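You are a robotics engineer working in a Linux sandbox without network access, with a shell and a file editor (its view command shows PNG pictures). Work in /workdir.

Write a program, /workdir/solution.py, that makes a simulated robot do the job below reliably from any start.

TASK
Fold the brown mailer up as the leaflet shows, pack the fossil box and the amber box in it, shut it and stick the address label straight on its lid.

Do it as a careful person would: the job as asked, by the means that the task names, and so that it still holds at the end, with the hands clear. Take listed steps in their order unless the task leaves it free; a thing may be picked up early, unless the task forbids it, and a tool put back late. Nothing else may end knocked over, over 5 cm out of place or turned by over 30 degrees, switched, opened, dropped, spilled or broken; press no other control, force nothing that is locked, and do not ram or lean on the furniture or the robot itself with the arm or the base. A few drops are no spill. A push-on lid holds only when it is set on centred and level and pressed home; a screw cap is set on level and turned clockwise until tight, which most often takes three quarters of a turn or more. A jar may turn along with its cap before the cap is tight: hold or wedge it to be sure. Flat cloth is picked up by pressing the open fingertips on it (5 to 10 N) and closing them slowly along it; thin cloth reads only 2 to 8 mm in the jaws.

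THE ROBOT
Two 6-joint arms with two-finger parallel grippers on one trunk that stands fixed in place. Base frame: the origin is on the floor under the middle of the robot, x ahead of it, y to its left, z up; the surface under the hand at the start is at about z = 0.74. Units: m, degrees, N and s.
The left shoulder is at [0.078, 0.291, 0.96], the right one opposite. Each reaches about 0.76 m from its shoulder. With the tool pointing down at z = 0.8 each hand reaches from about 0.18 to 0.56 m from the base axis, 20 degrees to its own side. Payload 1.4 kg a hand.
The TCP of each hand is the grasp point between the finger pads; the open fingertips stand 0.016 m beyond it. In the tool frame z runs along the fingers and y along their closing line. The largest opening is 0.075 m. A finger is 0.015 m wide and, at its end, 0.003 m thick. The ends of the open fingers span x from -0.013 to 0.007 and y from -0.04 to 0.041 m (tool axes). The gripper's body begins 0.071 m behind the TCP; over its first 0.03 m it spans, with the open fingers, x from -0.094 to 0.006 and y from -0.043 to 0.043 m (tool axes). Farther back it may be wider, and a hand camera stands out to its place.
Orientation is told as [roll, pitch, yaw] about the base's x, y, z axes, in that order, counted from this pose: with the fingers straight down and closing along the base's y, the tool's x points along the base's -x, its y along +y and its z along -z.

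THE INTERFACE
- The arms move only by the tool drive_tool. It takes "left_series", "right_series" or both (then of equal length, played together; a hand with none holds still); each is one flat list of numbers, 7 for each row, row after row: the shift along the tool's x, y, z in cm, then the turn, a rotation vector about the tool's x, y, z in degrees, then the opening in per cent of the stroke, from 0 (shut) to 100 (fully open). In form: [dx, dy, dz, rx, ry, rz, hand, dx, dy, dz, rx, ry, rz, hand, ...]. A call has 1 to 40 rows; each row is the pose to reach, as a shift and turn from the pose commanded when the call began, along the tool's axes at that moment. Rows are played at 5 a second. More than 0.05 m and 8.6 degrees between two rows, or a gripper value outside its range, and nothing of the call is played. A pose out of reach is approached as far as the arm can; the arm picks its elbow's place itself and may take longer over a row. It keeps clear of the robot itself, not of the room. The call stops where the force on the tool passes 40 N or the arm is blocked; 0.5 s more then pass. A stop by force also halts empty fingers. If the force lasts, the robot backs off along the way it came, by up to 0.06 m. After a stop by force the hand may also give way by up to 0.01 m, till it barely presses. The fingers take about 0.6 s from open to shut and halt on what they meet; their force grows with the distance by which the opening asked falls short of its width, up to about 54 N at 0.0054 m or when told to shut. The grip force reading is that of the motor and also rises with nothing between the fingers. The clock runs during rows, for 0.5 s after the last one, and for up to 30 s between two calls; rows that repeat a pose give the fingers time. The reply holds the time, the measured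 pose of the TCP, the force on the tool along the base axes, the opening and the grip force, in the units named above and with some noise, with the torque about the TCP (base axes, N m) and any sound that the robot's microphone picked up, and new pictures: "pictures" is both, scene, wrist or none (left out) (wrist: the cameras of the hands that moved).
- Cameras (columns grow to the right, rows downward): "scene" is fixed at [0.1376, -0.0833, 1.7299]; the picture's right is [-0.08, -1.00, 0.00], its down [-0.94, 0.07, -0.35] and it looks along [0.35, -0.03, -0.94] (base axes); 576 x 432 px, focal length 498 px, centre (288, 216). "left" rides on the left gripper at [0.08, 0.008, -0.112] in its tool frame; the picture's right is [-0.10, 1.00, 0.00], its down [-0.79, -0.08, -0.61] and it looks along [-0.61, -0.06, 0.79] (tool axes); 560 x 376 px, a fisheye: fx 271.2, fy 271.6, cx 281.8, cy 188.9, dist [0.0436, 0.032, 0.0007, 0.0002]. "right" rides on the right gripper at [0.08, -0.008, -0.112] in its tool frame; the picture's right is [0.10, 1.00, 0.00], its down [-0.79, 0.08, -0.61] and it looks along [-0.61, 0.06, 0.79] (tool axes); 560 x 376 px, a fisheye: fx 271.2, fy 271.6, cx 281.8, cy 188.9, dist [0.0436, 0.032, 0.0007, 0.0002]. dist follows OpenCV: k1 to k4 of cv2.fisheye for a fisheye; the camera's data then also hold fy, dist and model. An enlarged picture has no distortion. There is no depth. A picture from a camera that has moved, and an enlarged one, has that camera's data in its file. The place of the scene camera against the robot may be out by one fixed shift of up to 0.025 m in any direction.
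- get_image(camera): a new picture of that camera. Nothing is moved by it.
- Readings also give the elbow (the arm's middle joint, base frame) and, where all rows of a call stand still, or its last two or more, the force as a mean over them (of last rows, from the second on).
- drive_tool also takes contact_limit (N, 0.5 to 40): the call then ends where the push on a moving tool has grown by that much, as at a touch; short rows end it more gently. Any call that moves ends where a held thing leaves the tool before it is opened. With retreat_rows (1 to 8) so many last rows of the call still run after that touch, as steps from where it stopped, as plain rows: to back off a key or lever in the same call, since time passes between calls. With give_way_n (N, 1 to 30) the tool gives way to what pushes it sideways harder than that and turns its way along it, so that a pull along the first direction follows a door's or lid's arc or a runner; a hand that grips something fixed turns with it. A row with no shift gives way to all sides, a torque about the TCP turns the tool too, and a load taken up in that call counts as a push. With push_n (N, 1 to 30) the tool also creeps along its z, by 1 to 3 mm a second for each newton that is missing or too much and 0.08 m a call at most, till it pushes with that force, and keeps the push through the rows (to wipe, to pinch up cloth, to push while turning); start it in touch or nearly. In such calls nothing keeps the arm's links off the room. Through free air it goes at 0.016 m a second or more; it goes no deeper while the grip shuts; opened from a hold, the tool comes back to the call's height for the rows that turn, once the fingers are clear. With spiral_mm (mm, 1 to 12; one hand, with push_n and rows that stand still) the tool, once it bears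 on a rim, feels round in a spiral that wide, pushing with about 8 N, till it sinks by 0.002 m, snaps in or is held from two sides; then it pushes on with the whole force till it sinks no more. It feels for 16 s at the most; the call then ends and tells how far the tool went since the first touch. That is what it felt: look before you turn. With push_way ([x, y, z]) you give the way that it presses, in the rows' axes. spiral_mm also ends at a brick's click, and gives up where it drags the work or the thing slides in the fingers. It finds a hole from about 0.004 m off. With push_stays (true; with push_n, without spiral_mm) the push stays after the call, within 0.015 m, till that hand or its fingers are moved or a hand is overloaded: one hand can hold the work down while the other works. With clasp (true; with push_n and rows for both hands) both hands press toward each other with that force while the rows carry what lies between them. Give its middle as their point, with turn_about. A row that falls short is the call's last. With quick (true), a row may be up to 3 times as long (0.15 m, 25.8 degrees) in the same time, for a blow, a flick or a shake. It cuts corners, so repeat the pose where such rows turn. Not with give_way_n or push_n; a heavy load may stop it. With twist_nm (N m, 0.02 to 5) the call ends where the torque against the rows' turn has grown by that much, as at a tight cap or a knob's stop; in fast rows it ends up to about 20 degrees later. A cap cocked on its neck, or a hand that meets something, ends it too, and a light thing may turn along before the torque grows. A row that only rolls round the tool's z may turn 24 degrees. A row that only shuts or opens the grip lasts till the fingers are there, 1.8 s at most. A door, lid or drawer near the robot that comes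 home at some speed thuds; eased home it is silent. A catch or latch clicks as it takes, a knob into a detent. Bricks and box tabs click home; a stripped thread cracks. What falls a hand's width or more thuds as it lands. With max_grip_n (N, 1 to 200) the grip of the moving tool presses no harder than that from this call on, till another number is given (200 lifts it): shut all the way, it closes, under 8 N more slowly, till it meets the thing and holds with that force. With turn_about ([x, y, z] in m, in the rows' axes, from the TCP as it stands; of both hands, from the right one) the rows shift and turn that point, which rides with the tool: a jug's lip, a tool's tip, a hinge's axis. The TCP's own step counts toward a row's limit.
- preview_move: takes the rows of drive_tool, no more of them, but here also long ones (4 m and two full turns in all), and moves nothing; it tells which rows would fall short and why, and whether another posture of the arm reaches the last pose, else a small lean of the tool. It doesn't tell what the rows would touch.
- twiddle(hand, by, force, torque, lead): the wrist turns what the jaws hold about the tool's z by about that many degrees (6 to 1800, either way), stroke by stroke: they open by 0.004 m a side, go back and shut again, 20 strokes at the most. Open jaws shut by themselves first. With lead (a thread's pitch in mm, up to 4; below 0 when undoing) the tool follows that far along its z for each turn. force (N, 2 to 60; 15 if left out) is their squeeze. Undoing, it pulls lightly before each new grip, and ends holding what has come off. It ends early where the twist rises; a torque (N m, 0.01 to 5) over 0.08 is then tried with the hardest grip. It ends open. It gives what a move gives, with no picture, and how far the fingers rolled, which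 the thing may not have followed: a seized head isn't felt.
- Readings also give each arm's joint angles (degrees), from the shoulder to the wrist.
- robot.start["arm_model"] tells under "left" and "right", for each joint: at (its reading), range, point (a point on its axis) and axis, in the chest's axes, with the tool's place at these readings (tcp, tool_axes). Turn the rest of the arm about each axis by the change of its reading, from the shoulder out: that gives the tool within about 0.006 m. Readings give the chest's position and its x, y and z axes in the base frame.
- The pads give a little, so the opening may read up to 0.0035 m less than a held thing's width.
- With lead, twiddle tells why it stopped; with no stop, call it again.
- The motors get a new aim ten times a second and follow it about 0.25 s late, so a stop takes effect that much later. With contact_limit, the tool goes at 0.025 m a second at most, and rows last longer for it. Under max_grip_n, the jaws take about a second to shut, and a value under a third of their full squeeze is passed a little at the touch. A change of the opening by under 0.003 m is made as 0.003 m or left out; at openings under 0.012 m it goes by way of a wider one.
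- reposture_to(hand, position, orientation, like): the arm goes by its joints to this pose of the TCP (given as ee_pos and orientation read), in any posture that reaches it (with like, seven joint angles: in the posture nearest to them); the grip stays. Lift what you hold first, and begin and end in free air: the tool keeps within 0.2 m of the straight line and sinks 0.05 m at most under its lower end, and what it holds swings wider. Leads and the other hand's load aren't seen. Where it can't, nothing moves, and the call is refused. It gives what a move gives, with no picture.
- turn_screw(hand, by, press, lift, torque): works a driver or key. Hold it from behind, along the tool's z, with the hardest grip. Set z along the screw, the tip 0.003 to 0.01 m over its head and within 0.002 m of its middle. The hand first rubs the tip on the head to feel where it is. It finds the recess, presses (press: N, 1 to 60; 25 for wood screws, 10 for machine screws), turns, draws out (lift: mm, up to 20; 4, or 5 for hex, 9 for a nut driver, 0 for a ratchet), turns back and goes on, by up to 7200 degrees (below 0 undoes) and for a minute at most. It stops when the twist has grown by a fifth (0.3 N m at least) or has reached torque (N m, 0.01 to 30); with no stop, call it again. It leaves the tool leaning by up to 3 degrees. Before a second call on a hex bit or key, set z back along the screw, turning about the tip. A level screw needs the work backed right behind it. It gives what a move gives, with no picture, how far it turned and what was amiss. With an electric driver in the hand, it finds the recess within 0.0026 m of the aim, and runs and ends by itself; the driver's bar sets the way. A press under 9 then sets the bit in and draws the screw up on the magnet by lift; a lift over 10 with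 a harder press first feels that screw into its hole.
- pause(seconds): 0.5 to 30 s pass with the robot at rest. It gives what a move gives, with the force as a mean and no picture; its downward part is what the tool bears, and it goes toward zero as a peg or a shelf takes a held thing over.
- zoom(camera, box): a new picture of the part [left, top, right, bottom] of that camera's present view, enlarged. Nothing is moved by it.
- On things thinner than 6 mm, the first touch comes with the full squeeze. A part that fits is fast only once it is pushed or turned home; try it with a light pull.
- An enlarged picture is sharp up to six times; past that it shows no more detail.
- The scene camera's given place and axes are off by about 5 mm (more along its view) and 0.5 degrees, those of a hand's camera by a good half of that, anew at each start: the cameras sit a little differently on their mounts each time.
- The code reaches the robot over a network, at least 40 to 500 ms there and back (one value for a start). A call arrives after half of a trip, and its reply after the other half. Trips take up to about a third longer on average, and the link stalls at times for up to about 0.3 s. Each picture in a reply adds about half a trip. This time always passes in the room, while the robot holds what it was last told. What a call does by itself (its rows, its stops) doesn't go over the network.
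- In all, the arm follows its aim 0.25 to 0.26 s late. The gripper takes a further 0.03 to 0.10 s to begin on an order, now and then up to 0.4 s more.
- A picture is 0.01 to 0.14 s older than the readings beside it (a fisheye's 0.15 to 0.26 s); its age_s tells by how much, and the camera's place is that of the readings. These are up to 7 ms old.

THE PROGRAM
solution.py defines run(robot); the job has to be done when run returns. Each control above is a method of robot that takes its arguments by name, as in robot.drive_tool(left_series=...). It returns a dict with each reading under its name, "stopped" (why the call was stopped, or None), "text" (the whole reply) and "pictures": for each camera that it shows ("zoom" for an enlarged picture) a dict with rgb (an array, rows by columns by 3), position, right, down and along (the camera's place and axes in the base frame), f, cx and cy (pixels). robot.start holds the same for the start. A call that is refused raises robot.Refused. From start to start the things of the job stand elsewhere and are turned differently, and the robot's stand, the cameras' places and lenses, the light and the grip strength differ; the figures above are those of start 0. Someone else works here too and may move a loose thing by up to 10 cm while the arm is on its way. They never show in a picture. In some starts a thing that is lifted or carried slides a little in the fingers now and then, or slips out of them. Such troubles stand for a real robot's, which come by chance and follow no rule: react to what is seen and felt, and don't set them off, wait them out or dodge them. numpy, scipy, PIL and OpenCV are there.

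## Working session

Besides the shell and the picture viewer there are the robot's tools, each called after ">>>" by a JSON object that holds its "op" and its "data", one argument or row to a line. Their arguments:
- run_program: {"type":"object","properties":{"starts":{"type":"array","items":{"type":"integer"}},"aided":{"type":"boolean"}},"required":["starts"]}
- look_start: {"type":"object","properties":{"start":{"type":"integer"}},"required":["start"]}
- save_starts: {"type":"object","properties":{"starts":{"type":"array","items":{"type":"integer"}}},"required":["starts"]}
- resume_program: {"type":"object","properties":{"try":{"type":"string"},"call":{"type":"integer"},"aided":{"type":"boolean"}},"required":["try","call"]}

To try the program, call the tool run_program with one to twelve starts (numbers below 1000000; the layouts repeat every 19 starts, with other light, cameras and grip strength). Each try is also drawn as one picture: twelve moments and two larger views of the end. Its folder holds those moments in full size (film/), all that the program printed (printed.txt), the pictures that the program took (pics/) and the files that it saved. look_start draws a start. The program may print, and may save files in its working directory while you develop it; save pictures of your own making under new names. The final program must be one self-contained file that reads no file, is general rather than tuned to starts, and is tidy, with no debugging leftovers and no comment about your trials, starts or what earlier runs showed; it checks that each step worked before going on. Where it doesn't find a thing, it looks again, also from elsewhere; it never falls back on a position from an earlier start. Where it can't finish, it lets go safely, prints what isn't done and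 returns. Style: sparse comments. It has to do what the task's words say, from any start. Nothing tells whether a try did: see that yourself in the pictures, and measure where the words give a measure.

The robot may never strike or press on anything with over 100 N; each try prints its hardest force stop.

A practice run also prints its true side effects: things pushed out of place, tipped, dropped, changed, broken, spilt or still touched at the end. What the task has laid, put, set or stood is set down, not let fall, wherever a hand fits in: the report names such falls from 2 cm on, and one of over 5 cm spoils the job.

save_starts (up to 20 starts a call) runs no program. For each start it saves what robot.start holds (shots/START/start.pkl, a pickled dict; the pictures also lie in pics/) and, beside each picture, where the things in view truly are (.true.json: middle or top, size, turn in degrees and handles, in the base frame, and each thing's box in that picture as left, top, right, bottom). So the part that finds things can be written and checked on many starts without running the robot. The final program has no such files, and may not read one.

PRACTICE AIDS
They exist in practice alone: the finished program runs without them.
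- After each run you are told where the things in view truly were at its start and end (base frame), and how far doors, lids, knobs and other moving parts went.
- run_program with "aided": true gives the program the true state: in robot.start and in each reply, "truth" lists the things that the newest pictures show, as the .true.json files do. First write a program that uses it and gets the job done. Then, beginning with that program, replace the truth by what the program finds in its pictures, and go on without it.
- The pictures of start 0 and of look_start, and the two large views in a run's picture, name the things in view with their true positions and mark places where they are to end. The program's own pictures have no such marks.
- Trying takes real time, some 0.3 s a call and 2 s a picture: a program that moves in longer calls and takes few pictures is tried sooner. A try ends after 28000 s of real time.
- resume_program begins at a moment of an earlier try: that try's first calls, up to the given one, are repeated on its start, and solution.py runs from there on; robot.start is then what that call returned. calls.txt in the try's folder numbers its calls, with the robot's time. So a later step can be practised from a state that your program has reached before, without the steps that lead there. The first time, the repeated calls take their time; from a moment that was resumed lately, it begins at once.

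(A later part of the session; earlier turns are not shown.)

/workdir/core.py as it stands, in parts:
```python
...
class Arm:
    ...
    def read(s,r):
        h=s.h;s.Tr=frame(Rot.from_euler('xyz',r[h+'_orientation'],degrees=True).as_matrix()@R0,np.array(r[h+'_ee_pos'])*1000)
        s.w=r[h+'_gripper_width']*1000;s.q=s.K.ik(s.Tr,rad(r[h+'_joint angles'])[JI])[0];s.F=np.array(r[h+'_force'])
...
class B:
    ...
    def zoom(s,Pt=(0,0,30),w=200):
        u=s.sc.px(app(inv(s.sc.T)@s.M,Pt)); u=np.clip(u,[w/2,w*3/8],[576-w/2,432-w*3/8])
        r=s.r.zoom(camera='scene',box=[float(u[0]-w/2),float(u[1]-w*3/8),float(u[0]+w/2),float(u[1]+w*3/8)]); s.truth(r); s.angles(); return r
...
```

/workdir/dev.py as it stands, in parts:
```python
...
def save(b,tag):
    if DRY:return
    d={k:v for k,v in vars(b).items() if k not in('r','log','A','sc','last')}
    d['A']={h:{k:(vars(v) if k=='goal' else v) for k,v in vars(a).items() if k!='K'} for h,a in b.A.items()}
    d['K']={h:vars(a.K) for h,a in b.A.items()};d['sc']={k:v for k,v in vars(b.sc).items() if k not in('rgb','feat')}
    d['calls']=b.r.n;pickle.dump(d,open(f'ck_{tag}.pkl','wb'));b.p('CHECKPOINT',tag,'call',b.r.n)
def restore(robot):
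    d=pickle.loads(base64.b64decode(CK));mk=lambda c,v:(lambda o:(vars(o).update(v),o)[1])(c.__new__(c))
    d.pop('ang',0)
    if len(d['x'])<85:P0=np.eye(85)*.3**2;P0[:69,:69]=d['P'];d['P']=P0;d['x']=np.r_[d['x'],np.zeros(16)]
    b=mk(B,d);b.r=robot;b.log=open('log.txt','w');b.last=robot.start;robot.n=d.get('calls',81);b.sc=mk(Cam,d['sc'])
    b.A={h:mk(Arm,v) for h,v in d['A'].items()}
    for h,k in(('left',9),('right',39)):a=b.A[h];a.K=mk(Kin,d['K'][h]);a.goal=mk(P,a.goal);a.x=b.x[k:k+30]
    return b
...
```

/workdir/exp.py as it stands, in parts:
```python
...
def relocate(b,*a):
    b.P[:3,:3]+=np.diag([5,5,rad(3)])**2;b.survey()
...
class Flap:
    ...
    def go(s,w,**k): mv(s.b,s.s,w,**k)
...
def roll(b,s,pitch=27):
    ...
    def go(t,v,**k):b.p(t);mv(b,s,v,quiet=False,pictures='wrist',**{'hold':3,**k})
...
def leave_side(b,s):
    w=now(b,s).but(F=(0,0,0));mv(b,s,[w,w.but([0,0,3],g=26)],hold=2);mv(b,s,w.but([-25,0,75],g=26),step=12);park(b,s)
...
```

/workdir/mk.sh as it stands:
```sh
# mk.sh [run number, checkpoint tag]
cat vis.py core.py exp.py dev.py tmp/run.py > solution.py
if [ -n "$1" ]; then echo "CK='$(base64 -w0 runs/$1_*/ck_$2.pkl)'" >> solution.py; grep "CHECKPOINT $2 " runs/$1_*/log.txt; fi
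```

```bash
cd /workdir; cat exp.py dev.py tmp/run.py
```

```text
HAND={1:'left',-1:'right'}
def calibrate(b,poses,quiet=True,tips=False):
    for X,Y,Z,*o in poses:
        b.go(left=W(1,[X,Y,Z],o,75),right=W(-1,[X,Y,Z],o,75),free=.5,quiet=True)
        for h in b.A:
            if tips:b.tips(h)
            b.look(h,quiet)
        tips=False
def start(robot,quiet=True):
    b=B(robot);calibrate(b,[(0,130,100,-40,5,0),(60,150,60,-10,15,-20)],quiet,True)
    return b
FINE=[(20,190,50,0,0,-10),(-20,120,50,-80,35,0),(-90,140,70,-90,10,0),(-50,150,90,-40,0,0),(-60,140,80,50,0,0),(40,130,70,0,40,-10),(40,130,60,0,0,0)]
def slide(b,x,y,yaw,press=6,o=(-90,8,0),pt=(-10,150)):
    M0=b.M
    both=lambda f,**k:b.go(left=f(1),right=f(-1),quiet=True,**k)
    both(lambda s:[W(s,[-25,230,120],o),W(s,[*pt,60],o),W(s,[*pt,15],o)]);both(lambda s:W(s,[*pt,2],o,F=[0,0,-press]),step=4)
    tips=lambda:np.array([app(b.M,b.tip(h)) for h in b.A])
    t0=tips();local=app(inv(M0),t0);x0=b.x[:3].copy();goal=np.array([x,y,rad(yaw)])
    n=int(max(norm(goal[:2]-x0[:2])/25,abs(goal[2]-x0[2])*110/25))+1;F={h:np.zeros(3) for h in b.A}
    for t in np.r_[1:n+1,n,n]/n:
        b.x[:3]=x0+(goal-x0)*t
        b.go(**{h:W(s,[*local[i,:2]*[1,s],2],o).but(F=F[h]-UP*press) for i,(s,h) in enumerate(HAND.items())},step=8,quiet=True)
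        for h in F:F[h]=np.clip(b.force(h)*[1,1,0],-5,5)*.9
    t1=tips();ang=lambda t:np.arctan2(*(t[0]-t[1])[1::-1])
    b.x[2]=x0[2]+ang(t1)-ang(t0);b.x[:2]=(t1.mean(0)-Rv(UP*b.x[2])@local.mean(0))[:2]
    for a in b.A.values():a.here()
    both(lambda s:[now(b,s).but(F=-UP*press),now(b,s).but(UP*40,F=(0,0,0))])
    b.P[:3,:3]+=np.diag([3,3,rad(1.5)])**2
def W(s,p,o,g=0,side=0,F=(0,0,0)):
    m=np.array([1,s,1]);return P(m*p,ori(s*o[0],o[1],s*o[2]),g,s*side,m*F)
def mv(b,s,w,**k): return b.go(**{HAND[s]:w},**{'quiet':True,**k})
def now(b,s): return b.A[HAND[s]].goal.moved(inv(b.M))
def rise(b,s,z=90):
    w=now(b,s).but(F=(0,0,0));mv(b,s,[w.but([0,0,4]),w.but([0,0,max(5,z-w.p[2])])])
def hold(b,s,p,o=(-90,30,0),F=20,g=70,side=(0,0)):
    mv(b,s,[W(s,[*p,90],o,g),W(s,[*p,40],o,g)]);b.look(HAND[s]);mv(b,s,W(s,[*p,20],o,g));mv(b,s,W(s,[*p,5],o,g),step=6);mv(b,s,W(s,[*p,3],o,g,F=[*side,-F]))
def relocate(b,*a):
    b.P[:3,:3]+=np.diag([5,5,rad(3)])**2;b.survey()
def park(b,*S):
    S=S or(1,-1)
    for s in S:rise(b,s,110)
    b.go(**{HAND[s]:[now(b,s).but(p=np.array([-30,s*230,130.])),W(s,(-30,230,130),(-70,10,0),30)] for s in S},quiet=True)
def named(s,ang): return {(k[:-1]+'R' if s<0 and k[-1]=='L' else k):v for k,v in ang.items()}
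STEPS=[]
def table(*rows):
    T=np.array(rows,float);return lambda a:[np.interp(a,T[:,0],c) for c in T.T[1:]]
class Flap:
    def __init__(s,b,sg,panel,point,normal,hinge,M,yaw,give={},fixed='base',pre={}):
        vars(s).update(b=b,s=sg,panel=panel,p=np.array([*point,1.4]),n=np.array([*normal,0.]),hinge=hinge,M=M,yaw=yaw,give=give,fixed=fixed,pre=pre)
        s.way=-np.sign(s.n@Rz(yaw)[:,1]);s.g=30;s.off=np.zeros(3);s.rest=0;s.most=14
    def load(s,a): return np.clip((a-s.rest)/(s.most-s.rest),0,1)
    def bent(s,a,c=.43): s.most=a;s.rest=c*(a-10)
    def angles(s,a): return {s.hinge:a,**{k:s.pre.get(k,0)+v*s.load(a) for k,v in s.give.items()}}
    def spot(s,a,inset=0):
        T=fold(s.angles(a));T=inv(T[s.fixed])@T[s.panel]
        return app(T,s.p-inset*s.n)+s.off,T[:3,:3]@s.n,T[:3,2]
    def lever(s,a,inset):
        A=s.angles(a);pts=[app(inv(T[s.fixed])@T[s.panel],s.p-inset*s.n) for T in(fold(A),fold({**A,s.hinge:a+1}))]
        return (pts[1]-pts[0])/rad(1)
    def force(s,a,inset,F,along): v=s.lever(a,inset);return F+along*(s.M*s.load(a)-F@v)/(along@v)
    def w(s,p,lean=10,pitch=0,F=(0,0,0)): return W(s.s,p,(s.yaw,pitch,s.way*lean),s.g,-s.way,np.array(F))
    def at(s,a,inset=0,N=0,lean=10,pitch=0,load=1):
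        p,u,t=s.spot(a,inset)
        return s.w(p,lean,pitch,s.force(a,inset,-N*u,t)*load+.2*N*UP).having(**named(s.s,s.angles(a)) if s.fixed=='base' else {})
    def tip(s): return s.b.tip(HAND[s.s])*[1,s.s,1]
    def go(s,w,**k): mv(s.b,s.s,w,**k)
    def flick(s,N,top,pitch=12,gap=9,lean=8):
        e=s.p*[1,1,0];p=e+s.n*gap;w=lambda p,F=(0,0,0):s.w(p,lean,pitch,F)
        s.go([w(p+UP*90-s.n*50),w(p+UP*30)]);s.go(w(p+UP*12),step=4,free=1);s.go(w(p-UP*2),step=3)
        s.go([w(e-UP*2,-s.n*2),w(e-UP*2,-s.n*2-UP*3),w(e-UP*2,-s.n*N-UP*2)],step=2,quiet=False)
        s.off=(s.tip()-s.p)*[1,1,0]
        s.go([s.at(0,0,N,lean,pitch).but(UP*2)]+[s.at(a,0,N,lean,pitch) for a in(7,14,top)],step=24,quiet=False,pictures='wrist')
        s.bent(top);back=s.rest+.2*(top-s.rest)
        s.go([s.at(back,0,2,lean,pitch),s.at(back,-14,0,lean,pitch,0)],step=14);s.off*=0;s.measure()
    def measure(s):
        name=next(iter(named(s.s,{s.hinge:0})));s.b.expect(10,**{name:s.rest or s.b.ang[name]});s.b.measure();s.rest=s.b.ang[name];s.most=max(14,s.rest/.45+10)
    def height(s): return s.spot(s.rest)[0][2]-1.4
    def edge(s,a,N,tilt,h):
        flat=unit(s.n*[1,1,0]);lean,pitch=tilt(a)[:2];v=s.lever(a,0)
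        up=rad(np.clip(lean-18*(s.g==0)+14,0,90-np.degrees(np.arctan2(-v@flat,v[2]))));d=UP*np.sin(up)-flat*np.cos(up)
        F=d*max(N,s.M*s.load(a)/(d@v))
        w=s.w(s.spot(a)[0]-UP*h-flat*(h*np.tan(rad(lean))-(s.g==0)*(3+.3*h)),lean,pitch,F)
        return w.having(**named(s.s,s.angles(a))) if s.fixed=='base' else w
    def under(s,N,tilt,top,h=14,step=7):
        e=s.spot(s.rest)[0];h0=min(h,e[2]-7);flat=unit(s.n*[1,1,0]);a0=s.rest
        s.go(s.w(e+flat*12+UP*22,*tilt(a0)[:2]));s.go(s.w(e+flat*12+UP*6,*tilt(a0)[:2]),step=6,free=1,quiet=False);s.go(s.w(e+flat*12-UP*h0,*tilt(a0)[:2]),step=6,quiet=False)
        s.go([s.edge(a0,N*.6,tilt,h0),s.edge(a0,N,tilt,h0)],step=4,quiet=False)
        s.go([s.edge(a,N,tilt,np.interp(a,[a0,top],[h0,h])) for a in a0+(top-a0)*np.array([.08,.2,.4,.6,.8,1])],step=step,quiet=False,pictures='wrist')
    def let_down(s,tilt,top,c=.45):
        s.bent(top,c);s.go([s.edge(a,.3,tilt,14) for a in np.linspace(top,s.rest,4)[1:]],step=14);s.go(now(s.b,s.s).but(s.n*16,F=(0,0,0)))
        s.b.expect(8,**named(s.s,{s.hinge:s.rest}))
    def push(s,groups,tilt,step=7):
        extra=np.zeros(3);h=HAND[s.s]
        for G in groups:
            ws=[s.at(a,*tilt(a)[2:],0,*tilt(a)[:2]) for a in G]
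            s.go([w.but(F=w.F+extra).having(**w.ang) for w in ws],step=step,quiet=False,pictures='wrist')
            extra=.7*(s.b.force(h)-ws[-1].F)*[1,1,0]
    def release(s,tilt,top):
        s.bent(top,.62);rest=named(s.s,{s.hinge:s.rest})
        s.go([s.at(a,*tilt(a)[2:],0,*tilt(a)[:2]) for a in np.linspace(top,s.rest,5)[1:]]+[s.at(s.rest-12,i,0,*tilt(s.rest)[:2]).having(**rest) for i in(14,-25)],step=14)
def wing(b,s,hinge,**k): return Flap(b,s,'wingL',(200.5,98.4),(.947,.321),hinge,320,-64,**k)
def crease_back(b,s):
    hold(b,-s,(0,-5),(-90,30,0),15,30,(3,-1))
    f=wing(b,s,'back',give={'lid':13,'wingL':10});tilt=table((0,18,15),(50,15,35))
    for _ in range(3):
        if f.height()<8:f.flick(4,32)
    f.under(1.5,tilt,58,step=14);f.let_down(tilt,58);rise(b,-s,50);f.measure()
def crease_front(b,s):
    hold(b,-s,(-68,-8),(-90,10,0),15,0,(2,-1))
    f=wing(b,s,'front',give={'back':22,'lid':8,'wingL':5},fixed='front',pre=dict(b.ang));f.yaw=-75;tilt=table((0,12,20),(45,12,35))
    f.under(1,tilt,45,step=14);b.r.pause(seconds=5);b.zoom();f.let_down(tilt,45,.55);rise(b,-s,80);b.measure()
def raise_back(b,s):
    hold(b,-s,(-10,177),(0,0,0),22,50)
    f=wing(b,s,'back',give={'lid':13,'wingL':10});f.measure();f.yaw=-85;f.g=0
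    tilt=table((20,18,25,14),(55,18,43,14),(85,15,45,14),(100,15,45,42),(135,0,40,42))
    f.under(1.5,tilt,65,step=14);f.give={'lid':9,'wingL':5}
    f.push([(80,88),(100,112),(124,134)],tilt,step=10);b.r.pause(seconds=30);b.pic(HAND[s]);f.release(tilt,135)
def press_back(b,s,press=22,wait=30):
    a0=b.ang['back'];tilt=table((60,-36,-50),(75,-24,-46),(100,-10,-40),(125,0,-25),(145,-5,-12))
    def at(a,F=0,off=0,down=0):
        T=fold({'back':a})['back'];n=T[:3,2]
        return W(s,app(T,[54+47,66,-6-off]),(0,*tilt(a)),F=n*F-UP*down).having(back=a)
    first=at(a0,0,9);mv(b,s,[first.but([-30,s*130,110]),first.but([12,s*90,70])]);b.look(HAND[s]);mv(b,s,[first.but([6,s*30,22]),first],step=15,free=1,quiet=False)
    mv(b,s,[at(a,7*(a-a0)/(135-a0)) for a in np.linspace(a0,133,7)],step=9,quiet=False)
    for k in range(8):
        b.expect(5,back=max(138,b.ang['back']));b.expect(8,earBL=-8,earBR=-8);b.survey()
        if b.ang['back']>142.5:break
        mv(b,s,at(138+k,7+k*.6,0,2+k*1.2),step=5,hold=5,quiet=False)
    b.r.pause(seconds=wait);b.survey();a0=86
    mv(b,s,[at(a,7*(a-a0)/(140-a0)) for a in np.linspace(140,a0,5)],step=12);last=at(a0-5,0,9);mv(b,s,[last,last.but([6,s*30,22]),last.but([12,s*90,70]),last.but([-30,s*130,110])],step=20)
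    b.expect(8,back=a0);b.expect(8,earBL=-4,earBR=-4);b.measure()
def turn_ear(b,s,ear,wall,tilt,r,h,top,wait=8):
    name=named(s,{ear:0}).popitem()[0];X=np.sign(PANELS[ear][3][0][0])*(54+h);parent=PANELS[ear][0]
    def at(a,M=100,off=0):
        T=fold({parent:wall(a),ear:a})[ear]
        return W(s,app(T,[X,82.4+r-min(a,60)/6,-3-off]),tilt(a),F=T[:3,2]*M/r).having(**{parent:wall(a),name:a})
    a0=b.ang[name];first=at(a0,0,14);mv(b,s,[first.but([0,s*25,150]),first.but([0,s*25,60])],step=20);b.look(HAND[s]);mv(b,s,[first.but([0,s*25,30]),first],step=20)
    mv(b,s,[at(a0,0),at(14)]+[at(a) for a in np.linspace(14,top,8)[1:]],step=7,quiet=False,pictures='wrist');b.r.pause(seconds=wait);b.zoom();rest=.6*(top-10)
    mv(b,s,[at(a,M) for a,M in zip(np.linspace(top,rest,4)[1:],(60,30,0))]+[at(rest,0,10)],step=12)
    w=now(b,s);mv(b,s,[w.but([-10,s*25,40]),w.but([-25,s*50,100])]);b.expect(35,**{name:rest-10});b.expect(8,**{parent:wall(top)});b.measure()
def back_ear(b,s,free=True):
    w0=b.ang['back'];turn_ear(b,s,'earBL',lambda a:np.interp(a,[0,14,60,125],[w0,88,84,75] if free else [w0,88,88,84]),table((0,15,12,-45),(45,15,15,-45),(90,0,42,-40),(150,-10,46,-27)),39,22,145)
def front_ear(b,s):turn_ear(b,s,'earFL',lambda a:88,lambda a:(-90,38,0),38,28,122)
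def grip_pose(s,z=3,F=0,pitch=30,Y=58): return W(s,(-54,Y,z),(-90,pitch,0),F=(0,0,-F))
def raise_front(b,s):
    hold(b,-s,(-2,50),(-90,38,0),20,60,(-3,0))
    f=Flap(b,s,'front',(-112.6,56),(-1,0),'front',320,-90);f.measure();tilt=table((15,25,25),(55,22,35),(86,0,35))
    f.go(f.w(f.p+[-10,0,90],15,25));b.look(HAND[s]);f.go(f.w(f.p+[-10,0,50],25,25));b.look(HAND[s]);f.under(2,tilt,86,18)
    w=grip_pose(s,9,0,36).but(F=(5.5,0,0));mv(b,s,[w.but([0,0,31],g=6),w.but(g=6,F=(5.5,0,-3))],step=8,quiet=False,pictures='wrist')
    mv(b,s,grip_pose(s,9,3,36),hold=3,quiet=False,pictures='wrist');b.expect(5,front=87)
    v=now(b,-s).but(F=(0,0,0));mv(b,-s,[v.but([0,0,5]),v.but([0,-s*60,70]),v.but([0,-s*140,110])]);park(b,-s);mv(b,s,grip_pose(s,3,20),hold=10,quiet=False);b.measure()
def carry(b,s,x,y,yaw,press=20):
    w=now(b,s).but(F=-UP*2);mv(b,s,w);b.x[:3]=x,y,rad(yaw);mv(b,s,w,step=15);mv(b,s,w.but(F=-UP*press),quiet=False);relocate(b)
def U(a): return np.array([0,np.cos(rad(a)),np.sin(rad(a))])
SIDE=np.array([-5,85.6,1.4])
def lift_side(b,s,pitch=27):
    f=Flap(b,s,'innerL',(-5,207.2),(0,1),'topL',80,5,give={'outerL':10,'innerL':13})
    for _ in range(3):
        if f.height()<10:f.flick(3,45,8)
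    f.yaw=0;f.under(1,table((15,25,10),(57,10,pitch)),57,18)
    def held(al,psi,M,g=0,r=38):
        p=SIDE+59.1*U(al)+6.8*U(psi-8)+r*U(psi)
        return W(s,p,(0,pitch,psi-90),g,0,U(al+90)*M/59).having(**named(s,{'outerL':al,'topL':psi-al-8,'innerL':8}))
    mv(b,s,held(10,80,70,6),step=8);mv(b,s,held(10,80,70),hold=3,quiet=False,pictures='wrist')
    mv(b,s,[held(16,82,190),held(35,90,190),held(55,97,200),held(70,101,210),held(80,104,230)],step=8,quiet=False,pictures='wrist');b.r.pause(seconds=3);b.zoom()
    mv(b,s,[held(60,85,100),held(40,65,0),held(40,65,0,24),held(40,65,0,24,85)],step=12)
    mv(b,s,now(b,s).but(app(np.diag([1,s,1,1]),U(-25)*45)));b.expect(10,**named(s,{'outerL':38,'topL':20}));b.expect(3,**named(s,{'innerL':1}));b.look(HAND[s]);b.measure()
def roll(b,s,pitch=27):
    k='LR'[s<0];a0=b.ang['outer'+k];p0=b.ang['top'+k]+b.ang['inner'+k]
    def spot(al,ph,r,off=0):
        top=min(ph-min(8,(ph-p0)/4),95);corner=SIDE+59.1*U(al)
        return corner,corner+6.8*U(al+top)+(r-6.8)*U(al+ph)+(2.5+off)*U(al+ph-90),named(s,{'outerL':al,'topL':top,'innerL':ph-top})
    def push(al,ph,r,off=0):
        corner,p,ang=spot(al,ph,r,off)
        F=np.r_[0,np.linalg.solve([np.cross(UP[::-1],p-c)[1:] for c in(SIDE,corner)],[200*(al-a0)/(90-a0),80*min(1,(ph-p0)/28)])]
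        return W(s,p,(0,pitch,-42),44,-1,F).having(**ang)
    def turn(ph,r,F):
        _,p,ang=spot(90,ph,r);O=np.array([SIDE[0],87.2,35]);d=p-O
        return W(s,O,(0,pitch,-np.degrees(np.arctan2(d[2],-d[1]))),norm(d),1,[0,*F]).having(**ang)
    mv(b,s,[push(a0,p0,70,25),push(a0,p0,22,14)],step=15,free=1,quiet=False)
    mv(b,s,[push(a0,p0,22),push((a0+90)/2,p0+11,23),push(89,52,25),push(90,68,26),push(90,82,28)],step=7,quiet=False,pictures='wrist');b.zoom()
    mv(b,s,[turn(95,28,(-3,-2.7)),turn(115,29,(-4,-3)),turn(135,30,(-4.5,-3)),turn(155,32,(-4.5,-3))],step=7,quiet=False,pictures='wrist');b.zoom()
    lock(b,s,pitch)
def lock(b,s,pitch=27):
    c=lambda z,g,F=(0,0,0),Y=82.2,roll=0:W(s,(SIDE[0],Y,z),(0,pitch,roll),g,0,F)
    def go(t,v,**k):b.p(t);mv(b,s,v,quiet=False,pictures='wrist',**{'hold':3,**k})
    go('low',[c(30,24,(0,-3,-6),76,4),c(12,28,(0,-3,-11),74,4),c(12,28,(0,-3,0),74,4)],step=4,hold=0)
    go('A',c(14,0,(0,0,0),82,4),hold=6)
    go('light',c(14,0),max_grip_n=11,hold=3)
    go('push',c(12,0,(0,0,-26)),hold=10);go('hold',c(7,0,(0,0,-20)),max_grip_n=200)
    b.fix(**named(s,dict(outerL=89.6,topL=82,innerL=98,earFL=90,earBL=90,front=89.5,back=88)))
def let_go(b,s):
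    w=now(b,s).but(F=(0,0,0));mv(b,s,[w,w.but([-6,0,3],g=36)],hold=2);mv(b,s,w.but([-6,s*30,70],g=36),step=12);park(b,s)
def leave_side(b,s):
    w=now(b,s).but(F=(0,0,0));mv(b,s,[w,w.but([0,0,3],g=26)],hold=2);mv(b,s,w.but([-25,0,75],g=26),step=12);park(b,s)
def take_front(b,s):
    w=lambda z,g,F=0:W(s,(-56,45+(z-20)*.3,z),(-90,30,0),g,0,(0,0,-F))
    mv(b,s,[w(130,44),w(85,44)]);b.look(HAND[s]);mv(b,s,w(22,44),step=12,free=1);mv(b,s,w(22,0),hold=3);mv(b,s,w(20,0,20).but([2,0,0]),hold=3,quiet=False);b.expect(2,front=90);relocate(b)
def nudge_back(b,s):
    o=(0,22,-35);w=lambda X,Y=106,Z=104,F=0:W(s,(X,Y,Z),o,F=(-F,0,0));X=86+120/np.tan(rad(b.ang['back']))
    mv(b,s,[w(0,200,120),w(X,175,110),w(X)]);mv(b,s,w(54,F=1),step=10,quiet=False,pictures='wrist')
    mv(b,s,w(90),step=10);mv(b,s,[w(95,175,110),w(0,200,120)]);b.expect(8,back=84);b.survey()
# development harness (not part of the final program)
import pickle,base64,traceback
class Counted:
    def __init__(s,r,n=0): s.r_=r;s.n=n;s.start=r.start;s.Refused=r.Refused
    def __getattr__(s,k):
        def f(**a):
            out=getattr(s.r_,k)(**a);s.n+=1;return out
        return f
def save(b,tag):
    if DRY:return
    d={k:v for k,v in vars(b).items() if k not in('r','log','A','sc','last')}
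    d['A']={h:{k:(vars(v) if k=='goal' else v) for k,v in vars(a).items() if k!='K'} for h,a in b.A.items()}
    d['K']={h:vars(a.K) for h,a in b.A.items()};d['sc']={k:v for k,v in vars(b.sc).items() if k not in('rgb','feat')}
    d['calls']=b.r.n;pickle.dump(d,open(f'ck_{tag}.pkl','wb'));b.p('CHECKPOINT',tag,'call',b.r.n)
def restore(robot):
    d=pickle.loads(base64.b64decode(CK));mk=lambda c,v:(lambda o:(vars(o).update(v),o)[1])(c.__new__(c))
    d.pop('ang',0)
    if len(d['x'])<85:P0=np.eye(85)*.3**2;P0[:69,:69]=d['P'];d['P']=P0;d['x']=np.r_[d['x'],np.zeros(16)]
    b=mk(B,d);b.r=robot;b.log=open('log.txt','w');b.last=robot.start;robot.n=d.get('calls',81);b.sc=mk(Cam,d['sc'])
    b.A={h:mk(Arm,v) for h,v in d['A'].items()}
    for h,k in(('left',9),('right',39)):a=b.A[h];a.K=mk(Kin,d['K'][h]);a.goal=mk(P,a.goal);a.x=b.x[k:k+30]
    return b
DRY=False
def run(robot):
    try:main(Counted(robot))
    except Exception as e:print([(f.name,f.lineno) for f in traceback.extract_tb(e.__traceback__)][1:],repr(e)[:300])
ANG=dict(back=65,front=90)
def main(robot):
    b=restore(robot);lock(b,1);let_go(b,-1);relocate(b);save(b,'k');s=-1
    back_ear(b,s,False);front_ear(b,s);save(b,'l');lift_side(b,s);save(b,'m');roll(b,s);save(b,'n');leave_side(b,1);leave_side(b,-1);relocate(b);save(b,'o')
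    b.r.get_image(camera='scene')
```

```bash
cd /workdir; cat vis.py
```

```text
import numpy as np, cv2
from scipy.spatial.transform import Rotation as Rot
rad=np.radians
def Rv(v): return Rot.from_rotvec(v).as_matrix()
def rv(R): return Rot.from_matrix(R).as_rotvec()
def Rz(a): return Rv([0,0,rad(a)])
def unit(v): return v/np.linalg.norm(v,axis=-1,keepdims=True)
def frame(R=np.eye(3),p=(0,0,0)):
    T=np.eye(4);T[:3,:3]=R;T[:3,3]=p;return T
def app(T,P): return np.asarray(P,float)@T[:3,:3].T+T[:3,3]
inv=np.linalg.inv;norm=np.linalg.norm
CARD=2.8
def _panels():
    def sym(h): return h+[(x,-y) for x,y in h[::-1]]
    notch=[(-112.6+10*np.sin(a),10*np.cos(a)) for a in rad([0,30,60,85])]
    ear=[(56,82.4),(56.4,128.4),(60,132.2),(94.8,132.2),(108.5,107),(110.2,82.4)]
    wing=[(115.5,74.7),(116.5,82),(120,90),(126,98),(135,106.5),(146,114.5),(158.8,122.2),(192.4,122.2),(208.5,74.7)]
    P={'base':(None,0,0,sym([(-54,85.6),(54,85.6)])),
       'front':('base',0,-54,sym([(-54,82.4),(-112.6,82.4)]+notch)),
       'back':('base',0,54,sym([(54,82.4),(112.9,82.4)])),
       'lid':('back',0,112.9,sym([(112.9,74.7),(216,74.7)])),
       'tuck':('lid',0,216,sym([(216,69.3),(250,69.3),(258,66.5),(265,60),(268.4,50)]))}
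    for s,k in((1,'L'),(-1,'R')):
        m=lambda pts,sx=1:[(sx*x,s*y) for x,y in pts]
        tab=lambda c:[(c+9.5,207.2),(c+8,209.8),(c-8,209.8),(c-9.5,207.2)]
        P['earF'+k]=('front',1,s*82.4,m(ear,-1));P['earB'+k]=('back',1,s*82.4,m(ear))
        P['wing'+k]=('lid',1,s*74.7,m(wing))
        P['outer'+k]=('base',1,s*85.6,m([(-54,85.6),(-55,90),(-55,144.7),(55,144.7),(55,90),(54,85.6)]))
        P['top'+k]=('outer'+k,1,s*144.7,m([(-51,144.7),(51,144.7),(51,151.5),(-51,151.5)]))
        P['inner'+k]=('top'+k,1,s*151.5,m([(-51,151.5),(51,151.5),(48,207.2)]+tab(28)+tab(-28)+[(-48,207.2)]))
    return P
PANELS=_panels(); NAMES=list(PANELS)
SLOTS=[[(x+a*11.1,y+b*2.15) for a,b in((-1,-1),(1,-1),(1,1),(-1,1))] for x in(-28.2,28.2) for y in(-78.7,78.7)]
MAP=np.full((1700,1800),-1,np.int16)
def _cell(P): return (np.asarray(P)[...,:2]+[130,225])*4
for i,n in enumerate(NAMES): cv2.fillPoly(MAP,[np.round((_cell(PANELS[n][3])[:,::-1]-.5)*16).astype('i4')],i,shift=4)
for sl in SLOTS: cv2.fillPoly(MAP,[np.round((_cell(sl)[:,::-1]-.5)*16).astype('i4')],-1,shift=4)
def panel_at(P):
    c=np.clip(np.nan_to_num(_cell(P)),0,[1699,1799]).astype(int); return MAP[c[...,0],c[...,1]]
def fold(ang):
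    T={}
    for n,(par,ax,at,_) in PANELS.items():
        if par is None: T[n]=np.eye(4);continue
        a=rad(ang.get(n,0))*np.sign(at); c,s=np.cos(a),np.sin(a)
        R=np.eye(3);R[ax,ax]=R[2,2]=c;R[2,ax]=s;R[ax,2]=-s
        p=np.array([0,0,CARD/2]);p[ax]=at
        T[n]=T[par]@frame(R,p-R@p)
    return T
def _edges(step=2.5):
    E=[]
    for i,poly in [(i,PANELS[n][3]) for i,n in enumerate(NAMES)]+[(0,s) for s in SLOTS]:
        poly=np.array(poly,float)
        for a,b in zip(poly,np.roll(poly,-1,0)):
            L=np.linalg.norm(b-a);k=int(round(L/step))
            for t in(np.arange(k)+.5)/max(k,1):
                p=a+(b-a)*t;d=(b-a)/L;n=np.array([d[1],-d[0]])
                if panel_at(p+n*.8)==i:n=-n
                E.append([i,*p,*n,panel_at(p+n*.8),panel_at(p+n*3.2)])
    return np.array(E)
EDGES=_edges()
def cast(T,eye,dirs,skip=None):
    best=np.full(dirs.shape[:-1],np.inf);who=np.full(best.shape,-1)
    for i,n in enumerate(NAMES):
        Ti=inv(T[n]);o=app(Ti,eye);d=dirs@Ti[:3,:3].T
        t=(CARD/2-o[2])/np.where(abs(d[...,2])<1e-9,1e-9,d[...,2])
        ok=(t>0)&(t<best)&(panel_at(o+t[...,None]*d)==i)
        if skip is not None: ok&=skip!=i
        best=np.where(ok,t,best);who[ok]=i
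    return best,who
class Cam:
    def __init__(s,c):
        U,_,V=np.linalg.svd(np.c_[c['right'],c['down'],c['along']])
        s.T=frame(U@V,np.array(c['position'])*1000);s.rgb=c['rgb'];s.raw=c
        s.f=np.array([c['f'],c.get('fy',c['f'])]);s.c=np.array([c['cx'],c['cy']])-.5
        s.k=c.get('dist') if c.get('model')=='fisheye' else None
        L=np.log(cv2.GaussianBlur(s.rgb.astype('f4'),(0,0),.7)+4)
        s.feat=np.dstack([L[...,0]-L[...,2],L.mean(2),L[...,0]-L[...,1]])
        s.grain=np.median(abs(s.feat[2:,:,0]-s.feat[:-2,:,0])*np.exp(s.feat[1:-1,:,1]))
    def evidence(s,a,b,inner,outer,on_card):
        """How much the step from a to b looks like the card's edge."""
        tint=b[...,0]-a[...,0];light=abs(b[...,1]-a[...,1]);noise=s.grain*np.exp(-np.maximum(a[...,1],b[...,1]))
        g=np.where(on_card,light/.1,np.maximum(tint-1.5*noise,0)/.05+light/.25)-noise/.1
        return g*(inner[...,0]>s.card-.16)*((outer[...,0]>s.card-.16)|(outer[...,1]>inner[...,1]+.3))
    def px(s,P):
        xy=P[...,:2];z=P[...,2:]
        if s.k is None: return s.c+s.f*xy/np.maximum(z,1e-3)
        r=np.linalg.norm(xy,axis=-1,keepdims=True)+1e-9;t=np.arctan2(r,z);u=t*t;k=s.k
        return s.c+s.f*xy/r*t*(1+u*(k[0]+u*(k[1]+u*(k[2]+u*k[3]))))
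    def ray(s,uv):
        m=(np.asarray(uv,float)-s.c)/s.f
        if s.k is None: return unit(np.concatenate([m,np.ones_like(m[...,:1])],-1))
        r=np.linalg.norm(m,axis=-1,keepdims=True)+1e-9;t=r.copy();k=s.k
        for _ in range(8):u=t*t;t=r/(1+u*(k[0]+u*(k[1]+u*(k[2]+u*k[3]))))
        return np.concatenate([m/r*np.sin(t),np.cos(t)],-1)
    def sample(s,uv,img=None):
        uv=np.clip(uv,-1e4,1e4).astype('f4')
        return cv2.remap(s.feat if img is None else img,uv[...,0],uv[...,1],cv2.INTER_LINEAR,borderMode=cv2.BORDER_REPLICATE)
    def inside(s,uv,m=2):
        h,w=s.rgb.shape[:2];return (uv[...,0]>m)&(uv[...,0]<w-1-m)&(uv[...,1]>m)&(uv[...,1]<h-1-m)
def twist(x): return frame(Rv(x[3:6]/200),x[:3])
def dot(a,b): return (a*b).sum(-1,keepdims=True)
HINGES=NAMES[1:]
PARENT=[-1]+[NAMES.index(PANELS[n][0]) for n in HINGES]
def _line(i): return [i]+_line(PARENT[i]) if i>0 else []
OWNER=EDGES[:,0].astype(int);SLOT=(abs(EDGES[:,1])<45)&(abs(abs(EDGES[:,2])-78.7)<3)
CARRIED=np.array([[j in _line(i) for j in range(1,len(NAMES))] for i in OWNER])
CREASE=np.array([i if k>=0 and PARENT[i]==k else k if k>0 and PARENT[k]==i else 0 for i,k in EDGES[:,[0,5]].astype(int)])
class Outline:
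    """The mailer's visible edges in one picture; y = camera twist (6) and crease angles."""
    def __init__(s,cam,C0,y,use=True):
        C=twist(y)@C0;eye=inv(C)[:3,3];T=fold(dict(zip(HINGES,y[6:])));TT=np.array([T[n] for n in NAMES]);A=TT[OWNER];up=A[:,:3,2]
        P=A[:,:3,0]*EDGES[:,1:2]+A[:,:3,1]*EDGES[:,2:3]+up*CARD/2+A[:,:3,3];n=A[:,:3,0]*EDGES[:,3:4]+A[:,:3,1]*EDGES[:,4:5]
        view=unit(eye-P);facing=np.sign(dot(view,up));bend=np.clip(np.r_[0,y[6:]][CREASE],0,110)[:,None]
        hollow=(bend>20)&(facing>0);side=np.where((dot(view,n)>0)&~hollow&~SLOT[:,None],-facing,facing)
        P=P+CARD/2*(side*up-hollow*n*np.tan(rad(bend/2)));t=np.cross(n,up);out=np.cross(t,view)
        ok=use&(norm(out,axis=1)>.3)&cam.inside(cam.px(app(C,P)),6)&(app(C,P)[:,2]>20)&((CREASE==0)|(bend[:,0]>20))
        out=unit(out)*np.sign(dot(out,n+side*up*~hollow));i=np.flatnonzero(ok)
        i=i[np.diff(np.cumsum(np.minimum(norm(cam.px(app(C,P[i]+t[i]*2.5))-cam.px(app(C,P[i])),axis=1)/6,1))//1,prepend=0)>0];dist=norm(P[i]-eye,axis=1)
        depth,who=cast(T,eye,np.stack([P[i],P[i]+out[i]*2.5])-eye,np.stack([OWNER[i],0*i-1]))
        level=(abs(dot(TT[who[1],:3,2],up[i]))[:,0]>.9)&((depth[1]-1)*dist<15)
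        keep=(depth[0]>1-3/dist)&((who[1]<0)|~level|SLOT[i]);i=i[keep];s.on_card=(who[1][keep]>=0)|SLOT[i];s.weight=np.where(s.on_card&~SLOT[i],.6,1);s.i=i;s.cam=cam
        Pc=app(C,P[i]);s.uv=cam.px(Pc);s.t=unit(cam.px(app(C,P[i]+t[i]*.5))-s.uv);s.n=s.t[:,::-1]*[1,-1]
        s.n*=np.sign(dot(cam.px(app(C,P[i]+out[i]*.5))-s.uv,s.n));s.P=P[i];s.Pc=Pc;s.C=C;s.T=T
    def jacobian(s,n=None):
        G=np.hstack([dot(s.cam.px(s.Pc+e*.01)-s.uv,s.n if n is None else n)/.01 for e in np.eye(3)]);cols=[]
        for name in HINGES:
            _,ax,at,_=PANELS[name];pivot=np.array([0,0,CARD/2]);pivot[ax]=at
            axis=s.T[name][:3,1-ax]*np.sign(at)*(2*ax-1)*rad(1)
            cols.append(dot(G@s.C[:3,:3],np.cross(axis,s.P-app(s.T[name],pivot))))
        return np.hstack([G,np.cross(s.Pc,G)/200,np.hstack(cols)*CARRIED[s.i]])
    def match(s,w):
        """Offset of the best edge within w pixels, its strength, and whether the spot is in view."""
        d=np.arange(-w-3,w+3.1,.5);line=s.uv[:,None]+s.n[:,None]*d[:,None]
        f=np.mean([s.cam.sample(line+s.t[:,None]*a) for a in(-2,0,2)],0)
        g=s.cam.evidence(f[:,4:-8],f[:,8:-4],f[:,:-12],f[:,12:],s.on_card[:,None]);d=d[6:-6]
        k=(np.minimum(g,1+g/4)*np.exp(-.5*(d/w)**2)).argmax(1);r=np.arange(len(k));m=np.clip(k,1,len(d)-2)
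        a,b,c=g[r,m-1],g[r,m],g[r,m+1]
        return d[m]+.5*np.clip(.5*(a-c)/np.minimum(a-2*b+c,-1e-6),-1,1),b*(k==m),f[:,0,0]>s.cam.card-.18
    def score(s,w):
        if len(s.i)==0:return 0
        off,g,seen=s.match(w);hit=np.clip(2*g-.6,0,1)*np.exp(-.5*(off/w)**2)
        return ((1.3*hit-.3)*s.weight*seen).sum()
def refine(cam,C0,y,y0,W0,widths,use=True):
    for w in widths:
        o=Outline(cam,C0,y,use)
        if len(o.i)<10:return y,0*W0,0
        off,g,_=o.match(w);J=o.jacobian()[g>.5];off=off[g>.5];dy=0*y;sg=max(.5,w/5)
        for _ in range(4):
            r=J@dy-off;W=1/(1+(r/sg)**2)**2/(3*sg)**2;H=J.T@(J*W[:,None])
            dy=dy-np.linalg.solve(H+W0,J.T@(W*r)+W0@(y+dy-y0))
        y=y+dy
    return y,H,int((abs(r)<1).sum())
RNG=np.random.default_rng(0)
def edge_distances(cam):
    """Distance to the nearest edge of card, for each of 12 directions."""
    h,w=cam.rgb.shape[:2];uv=np.dstack(np.meshgrid(np.arange(w),np.arange(h))).astype('f4');G=[]
    N=np.array([[np.cos(a),np.sin(a)] for a in rad(np.arange(0,360,30))],'f4')
    for n in N[:6]:
        f=np.mean([cam.sample(uv+n[::-1]*np.float32([a,-a])) for a in(-2,0,2)],0);f=[cam.sample(uv+n*k,f) for k in(-1,1,-3,3)]
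        G.append([cam.evidence(*f,False),cam.evidence(f[1],f[0],f[3],f[2],False)])
    G=np.concatenate(np.swapaxes(G,0,1));top=G.max(0)*.85
    return np.array([cv2.distanceTransform((~((g>.6)&(g>top)&(g>=cam.sample(uv+n,g))&(g>=cam.sample(uv-n,g)))).astype('u1'),cv2.DIST_L2,3) for g,n in zip(G,N)])
def search(o,D,y0,S,count=2500):
    """A few good poses within the prior, by annealed sampling."""
    Ju,Jv=(o.jacobian(e) for e in np.eye(2));layer=np.round(np.arctan2(o.n[:,1],o.n[:,0])/rad(30)).astype(int)%12
    L=np.linalg.cholesky(S);Ju,Jv=(Ju@L).astype('f4'),(Jv@L).astype('f4');H=(Ju.T@Ju+Jv.T@Jv)/len(Ju);e,V=np.linalg.eigh(H)
    Z=RNG.standard_normal((count,len(y0))).astype('f4')
    for s in np.geomspace(np.clip(e.sum()**.5/2,3,12),1.5,7):
        u=np.clip(o.uv[:,0]+Z@Ju.T+.5,0,D.shape[2]-1).astype(int);v=np.clip(o.uv[:,1]+Z@Jv.T+.5,0,D.shape[1]-1).astype(int)
        best=Z[np.argsort((Z*Z).sum(1)/2-1/(1+(D[layer,v,u]/s)**2)@o.weight)[:count//25]]
        Z=np.repeat(best,25,0);Z+=RNG.standard_normal(Z.shape)*np.minimum(.5,.5*s/np.sqrt(abs(e)+1e-9))*RNG.random((count,1))@V.T
    return y0+best[[0,1,5,20]]@L.T
def fit_mailer(cam,C0,y0,S):
    W0=inv(S);sd=np.sqrt(np.diag(S));cost=lambda y:(y-y0)@W0@(y-y0)/2
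    o=Outline(cam,C0,y0)
    if len(o.i)<10:return y0,0*W0,0
    inner=cam.sample((o.uv-o.n*12)[None])[0,:,0];inner=inner[inner>.2]
    if len(inner)<10:return y0,0*W0,0
    cam.card=np.percentile(inner,35);firm=~(CARRIED&(sd[6:]>4)).any(1);o=Outline(cam,C0,y0,firm)
    starts=[y0]
    if len(o.i)>10:starts+=list(search(o,edge_distances(cam),y0,S))
    y=max((refine(cam,C0,np.where(sd>4*np.r_[[99]*6,[1]*16],y0,y),y0,W0,(6,4,3),firm)[0] for y in starts),key=lambda y:Outline(cam,C0,y,firm).score(2)-cost(y))
    for j in np.flatnonzero(sd[6:]>4):
        reach=abs(Outline(cam,C0,y).jacobian()[:,6+j]);step=np.clip(5/max(np.percentile(reach,97),.1),1,3)
        tries=[y+np.eye(len(y))[6+j]*(a-y[6+j]) for a in np.arange(max(-8,y0[6+j]-3*sd[6+j]),min(175,y0[6+j]+3*sd[6+j]),step)]
        y=max(tries,key=lambda y:Outline(cam,C0,y).score(4)-cost(y))
    return refine(cam,C0,y,y0,W0,(5,3,2,2))
def draw(cam,C0,y,sc=2):
    im=cv2.resize(cam.rgb[:,:,::-1],None,fx=sc,fy=sc,interpolation=cv2.INTER_CUBIC);o=Outline(cam,C0,y);off,g,_=o.match(2)
    for u,k,hit in zip(o.uv,o.on_card,(g>.5)&(abs(off)<1.5)):
        cv2.circle(im,tuple(np.round((u+.5)*sc-.5).astype(int)),2 if hit else 1,((255,255,0),(0,255,0))[int(k)] if hit else(0,0,255),-1)
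    return im
def densify(P,step):
    P=np.asarray(P,float);d=np.r_[0,np.cumsum(np.linalg.norm(np.diff(P,axis=0),axis=1))]
    return np.array([np.interp(np.arange(0,d[-1],step),d,c) for c in P.T]).T
FINGER_OUTLINE=densify([(-22.5,0,-1),(-17.2,0,5.6),(-13.6,0,9.8),(-9,0,14.4),(-6,0,16.2),(2.5,0,16.4),(4,1.2,16),(4,2.1,15.5),(4,5.7,-4)],1)
def camera_place(cam,mount,width):
    rows,rhs=[],[]
    for side in(-1,1):
        at=lambda P:cam.px(app(inv(mount),(np.array(P)+[0,width/2,0])*[1,side,1]))
        uv=at(FINGER_OUTLINE);t=unit(np.gradient(uv,axis=0));n=np.c_[t[:,1],-t[:,0]]*side;shift=np.zeros(2)
        for reach,step in((50,2),(3,.25)):
            g=np.arange(-reach,reach+.1,step);S=shift+np.stack(np.meshgrid(g,g),-1).reshape(-1,1,2)
            d=cam.sample(uv+S+n*step/2+n)[...,0]-cam.sample(uv+S-n*step/2-n)[...,0]
            score=np.tanh(d/.3).mean(1);shift=S[score.argmax(),0]
        d=mount[:3,:3]@cam.ray(at([4,1.2,16])+shift);A=np.eye(3)-np.outer(d,d)
        rows.append(A);rhs.append(A@[4,side*(width/2+1.2),16])
    A,y=np.vstack(rows),np.concatenate(rhs);o=np.linalg.lstsq(A,y,rcond=None)[0]
    return o,np.abs(A@o-y).max(),score.max()
```

```bash
cd /workdir; python3 - <<'E'
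s=open('exp.py').read()
s=s.replace("go('push',c(12,0,(0,0,-26)),hold=10);go('hold',c(7,0,(0,0,-20)),max_grip_n=200)","go('push',c(12,0,(7,0,-26)),hold=10);go('hold',c(7,0,(4,0,-20)),max_grip_n=200)")
open('exp.py','w').write(s)
E
cat > tmp/run.py <<'E'
ANG=dict(back=65,front=90)
def main(robot):
    b=restore(robot);s=-1
    roll(b,s);save(b,'n');leave_side(b,1);leave_side(b,-1);relocate(b);save(b,'o')
    b.r.get_image(camera='scene');b.zoom()
E
bash mk.sh 063 m
```

```text
CHECKPOINT m call 254
```

>>> {"op": "resume_program", "data": {
  "try": "runs/063_start15",
  "call": 254,
  "aided": true
}}

```text
start 15: the program ran to its end; ended at 621 s after 7 calls; force stops 0; side effects: swap box is still touched; swap box right side is still touched; swap box right inner is still touched; swap box left side is still touched; swap box left inner is still touched; picture: runs/064_start15/film.png
truly, at the start (base frame, m): brown mailer middle [0.359, -0.015, 0.741], turned -81.0 degrees; fossil box middle [0.484, 0.263, 0.753], turned -87.0 degrees; brown mailer inside top [0.363, -0.015, 0.743], turned -81.0 degrees; amber box middle [0.388, 0.258, 0.753], turned -87.0 degrees; address label middle [0.444, -0.408, 0.815], turned -64.0 degrees; brown mailer right front ear middle [0.295, -0.133, 0.741], turned to -0.0 degrees (shut 90.0, open 0.0); brown mailer left inner wall middle [0.33, 0.163, 0.741], turned to 0.0 degrees (shut 90.0, open 0.0); brown mailer right outer wall middle [0.378, -0.129, 0.741], turned to -0.0 degrees (shut 90.0, open 0.0); brown mailer left wall top middle [0.335, 0.131, 0.741], turned to 0.0 degrees (shut 90.0, open 0.0); brown mailer right wall top middle [0.383, -0.162, 0.741], turned to 0.0 degrees (shut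 90.0, open 0.0); brown mailer left outer wall middle [0.341, 0.099, 0.741], turned to -0.0 degrees (shut 90.0, open 0.0); brown mailer front wall middle [0.277, -0.028, 0.741], turned to 0.0 degrees (shut 90.0, open 0.0); brown mailer right inner wall middle [0.388, -0.194, 0.741], turned to 0.0 degrees (shut 90.0, open 0.0); swap tray middle [0.436, 0.26, 0.746], turned -87.0 degrees; brown mailer left back ear middle [0.423, 0.103, 0.741], turned to 0.0 degrees (shut 90.0, open 0.0); brown mailer right back ear middle [0.457, -0.107, 0.741], turned to 0.0 degrees (shut 90.0, open 0.0)
truly, at the end (base frame, m): brown mailer middle [0.399, -0.032, 0.741], turned -94.0 degrees; fossil box middle [0.484, 0.263, 0.753], turned -87.0 degrees; brown mailer inside top [0.403, -0.032, 0.743], turned -94.0 degrees; amber box middle [0.388, 0.258, 0.753], turned -87.0 degrees; address label middle [0.444, -0.408, 0.815], turned -64.0 degrees; brown mailer left front ear middle [0.374, 0.053, 0.77], turned to 89.5 degrees (shut 90.0, open 0.0); brown mailer right wall top middle [0.393, -0.113, 0.8], turned to 99.3 degrees (shut 90.0, open 0.0); brown mailer left outer wall middle [0.405, 0.054, 0.771], turned to 89.7 degrees (shut 90.0, open 0.0); brown mailer left inner wall middle [0.405, 0.048, 0.773], turned to 99.0 degrees (shut 90.0, open 0.0); brown mailer right front ear middle [0.362, -0.112, 0.77], turned to 90.0 degrees (shut 90.0, open 0.0); brown mailer right inner wall middle [0.394, -0.097, 0.773], turned to 54.0 degrees (shut 90.0, open 0.0); brown mailer right outer wall middle [0.393, -0.117, 0.771], turned to 90.4 degrees (shut 90.0, open 0.0); brown mailer left wall top middle [0.405, 0.051, 0.801], turned to 81.5 degrees (shut 90.0, open 0.0); brown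 mailer right back ear middle [0.424, -0.116, 0.77], turned to 90.0 degrees (shut 90.0, open 0.0); brown mailer front wall middle [0.345, -0.028, 0.771], turned to 89.2 degrees (shut 90.0, open 0.0); brown mailer right lid wing middle [0.451, -0.132, 0.853], turned to -1.4 degrees (shut 90.0, open 0.0)
truly, parts that move: brown mailer right front ear turns from 90 (shut) to 0 (open) degrees: -0 at the start, -0 to 139.1 on the way, 90 at the end; brown mailer left inner wall turns from 90 (shut) to 0 (open) degrees: 0 at the start, 0 to 112.3 on the way, 99 at the end; brown mailer right outer wall turns from 90 (shut) to 0 (open) degrees: -0 at the start, -0 to 90.4 on the way, 90.4 at the end; brown mailer left wall top turns from 90 (shut) to 0 (open) degrees: 0 at the start, 0 to 98.7 on the way, 81.5 at the end; brown mailer right wall top turns from 90 (shut) to 0 (open) degrees: 0 at the start, 0 to 99.3 on the way, 99.3 at the end; brown mailer left outer wall turns from 90 (shut) to 0 (open) degrees: -0 at the start, -0 to 90.4 on the way, 89.7 at the end; brown mailer front wall turns from 90 (shut) to 0 (open) degrees: 0 at the start, 0 to 89.7 on the way, 89.2 at the end; brown mailer right inner wall turns from 90 (shut) to 0 (open) degrees: 0 at the start, -5.2 to 54.2 on the way, 54 at the end
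[('main', 623), ('roll', 574), ('lock', 578), ('go', 577), ('mv', 422), ('go', 375), ('play', 354)] RuntimeError("['right hand out of reach, approached as far as the arm can: row 2 (row 2: the arm would meet the other arm; short by 0.006 m and 3.0 degrees)']")
```

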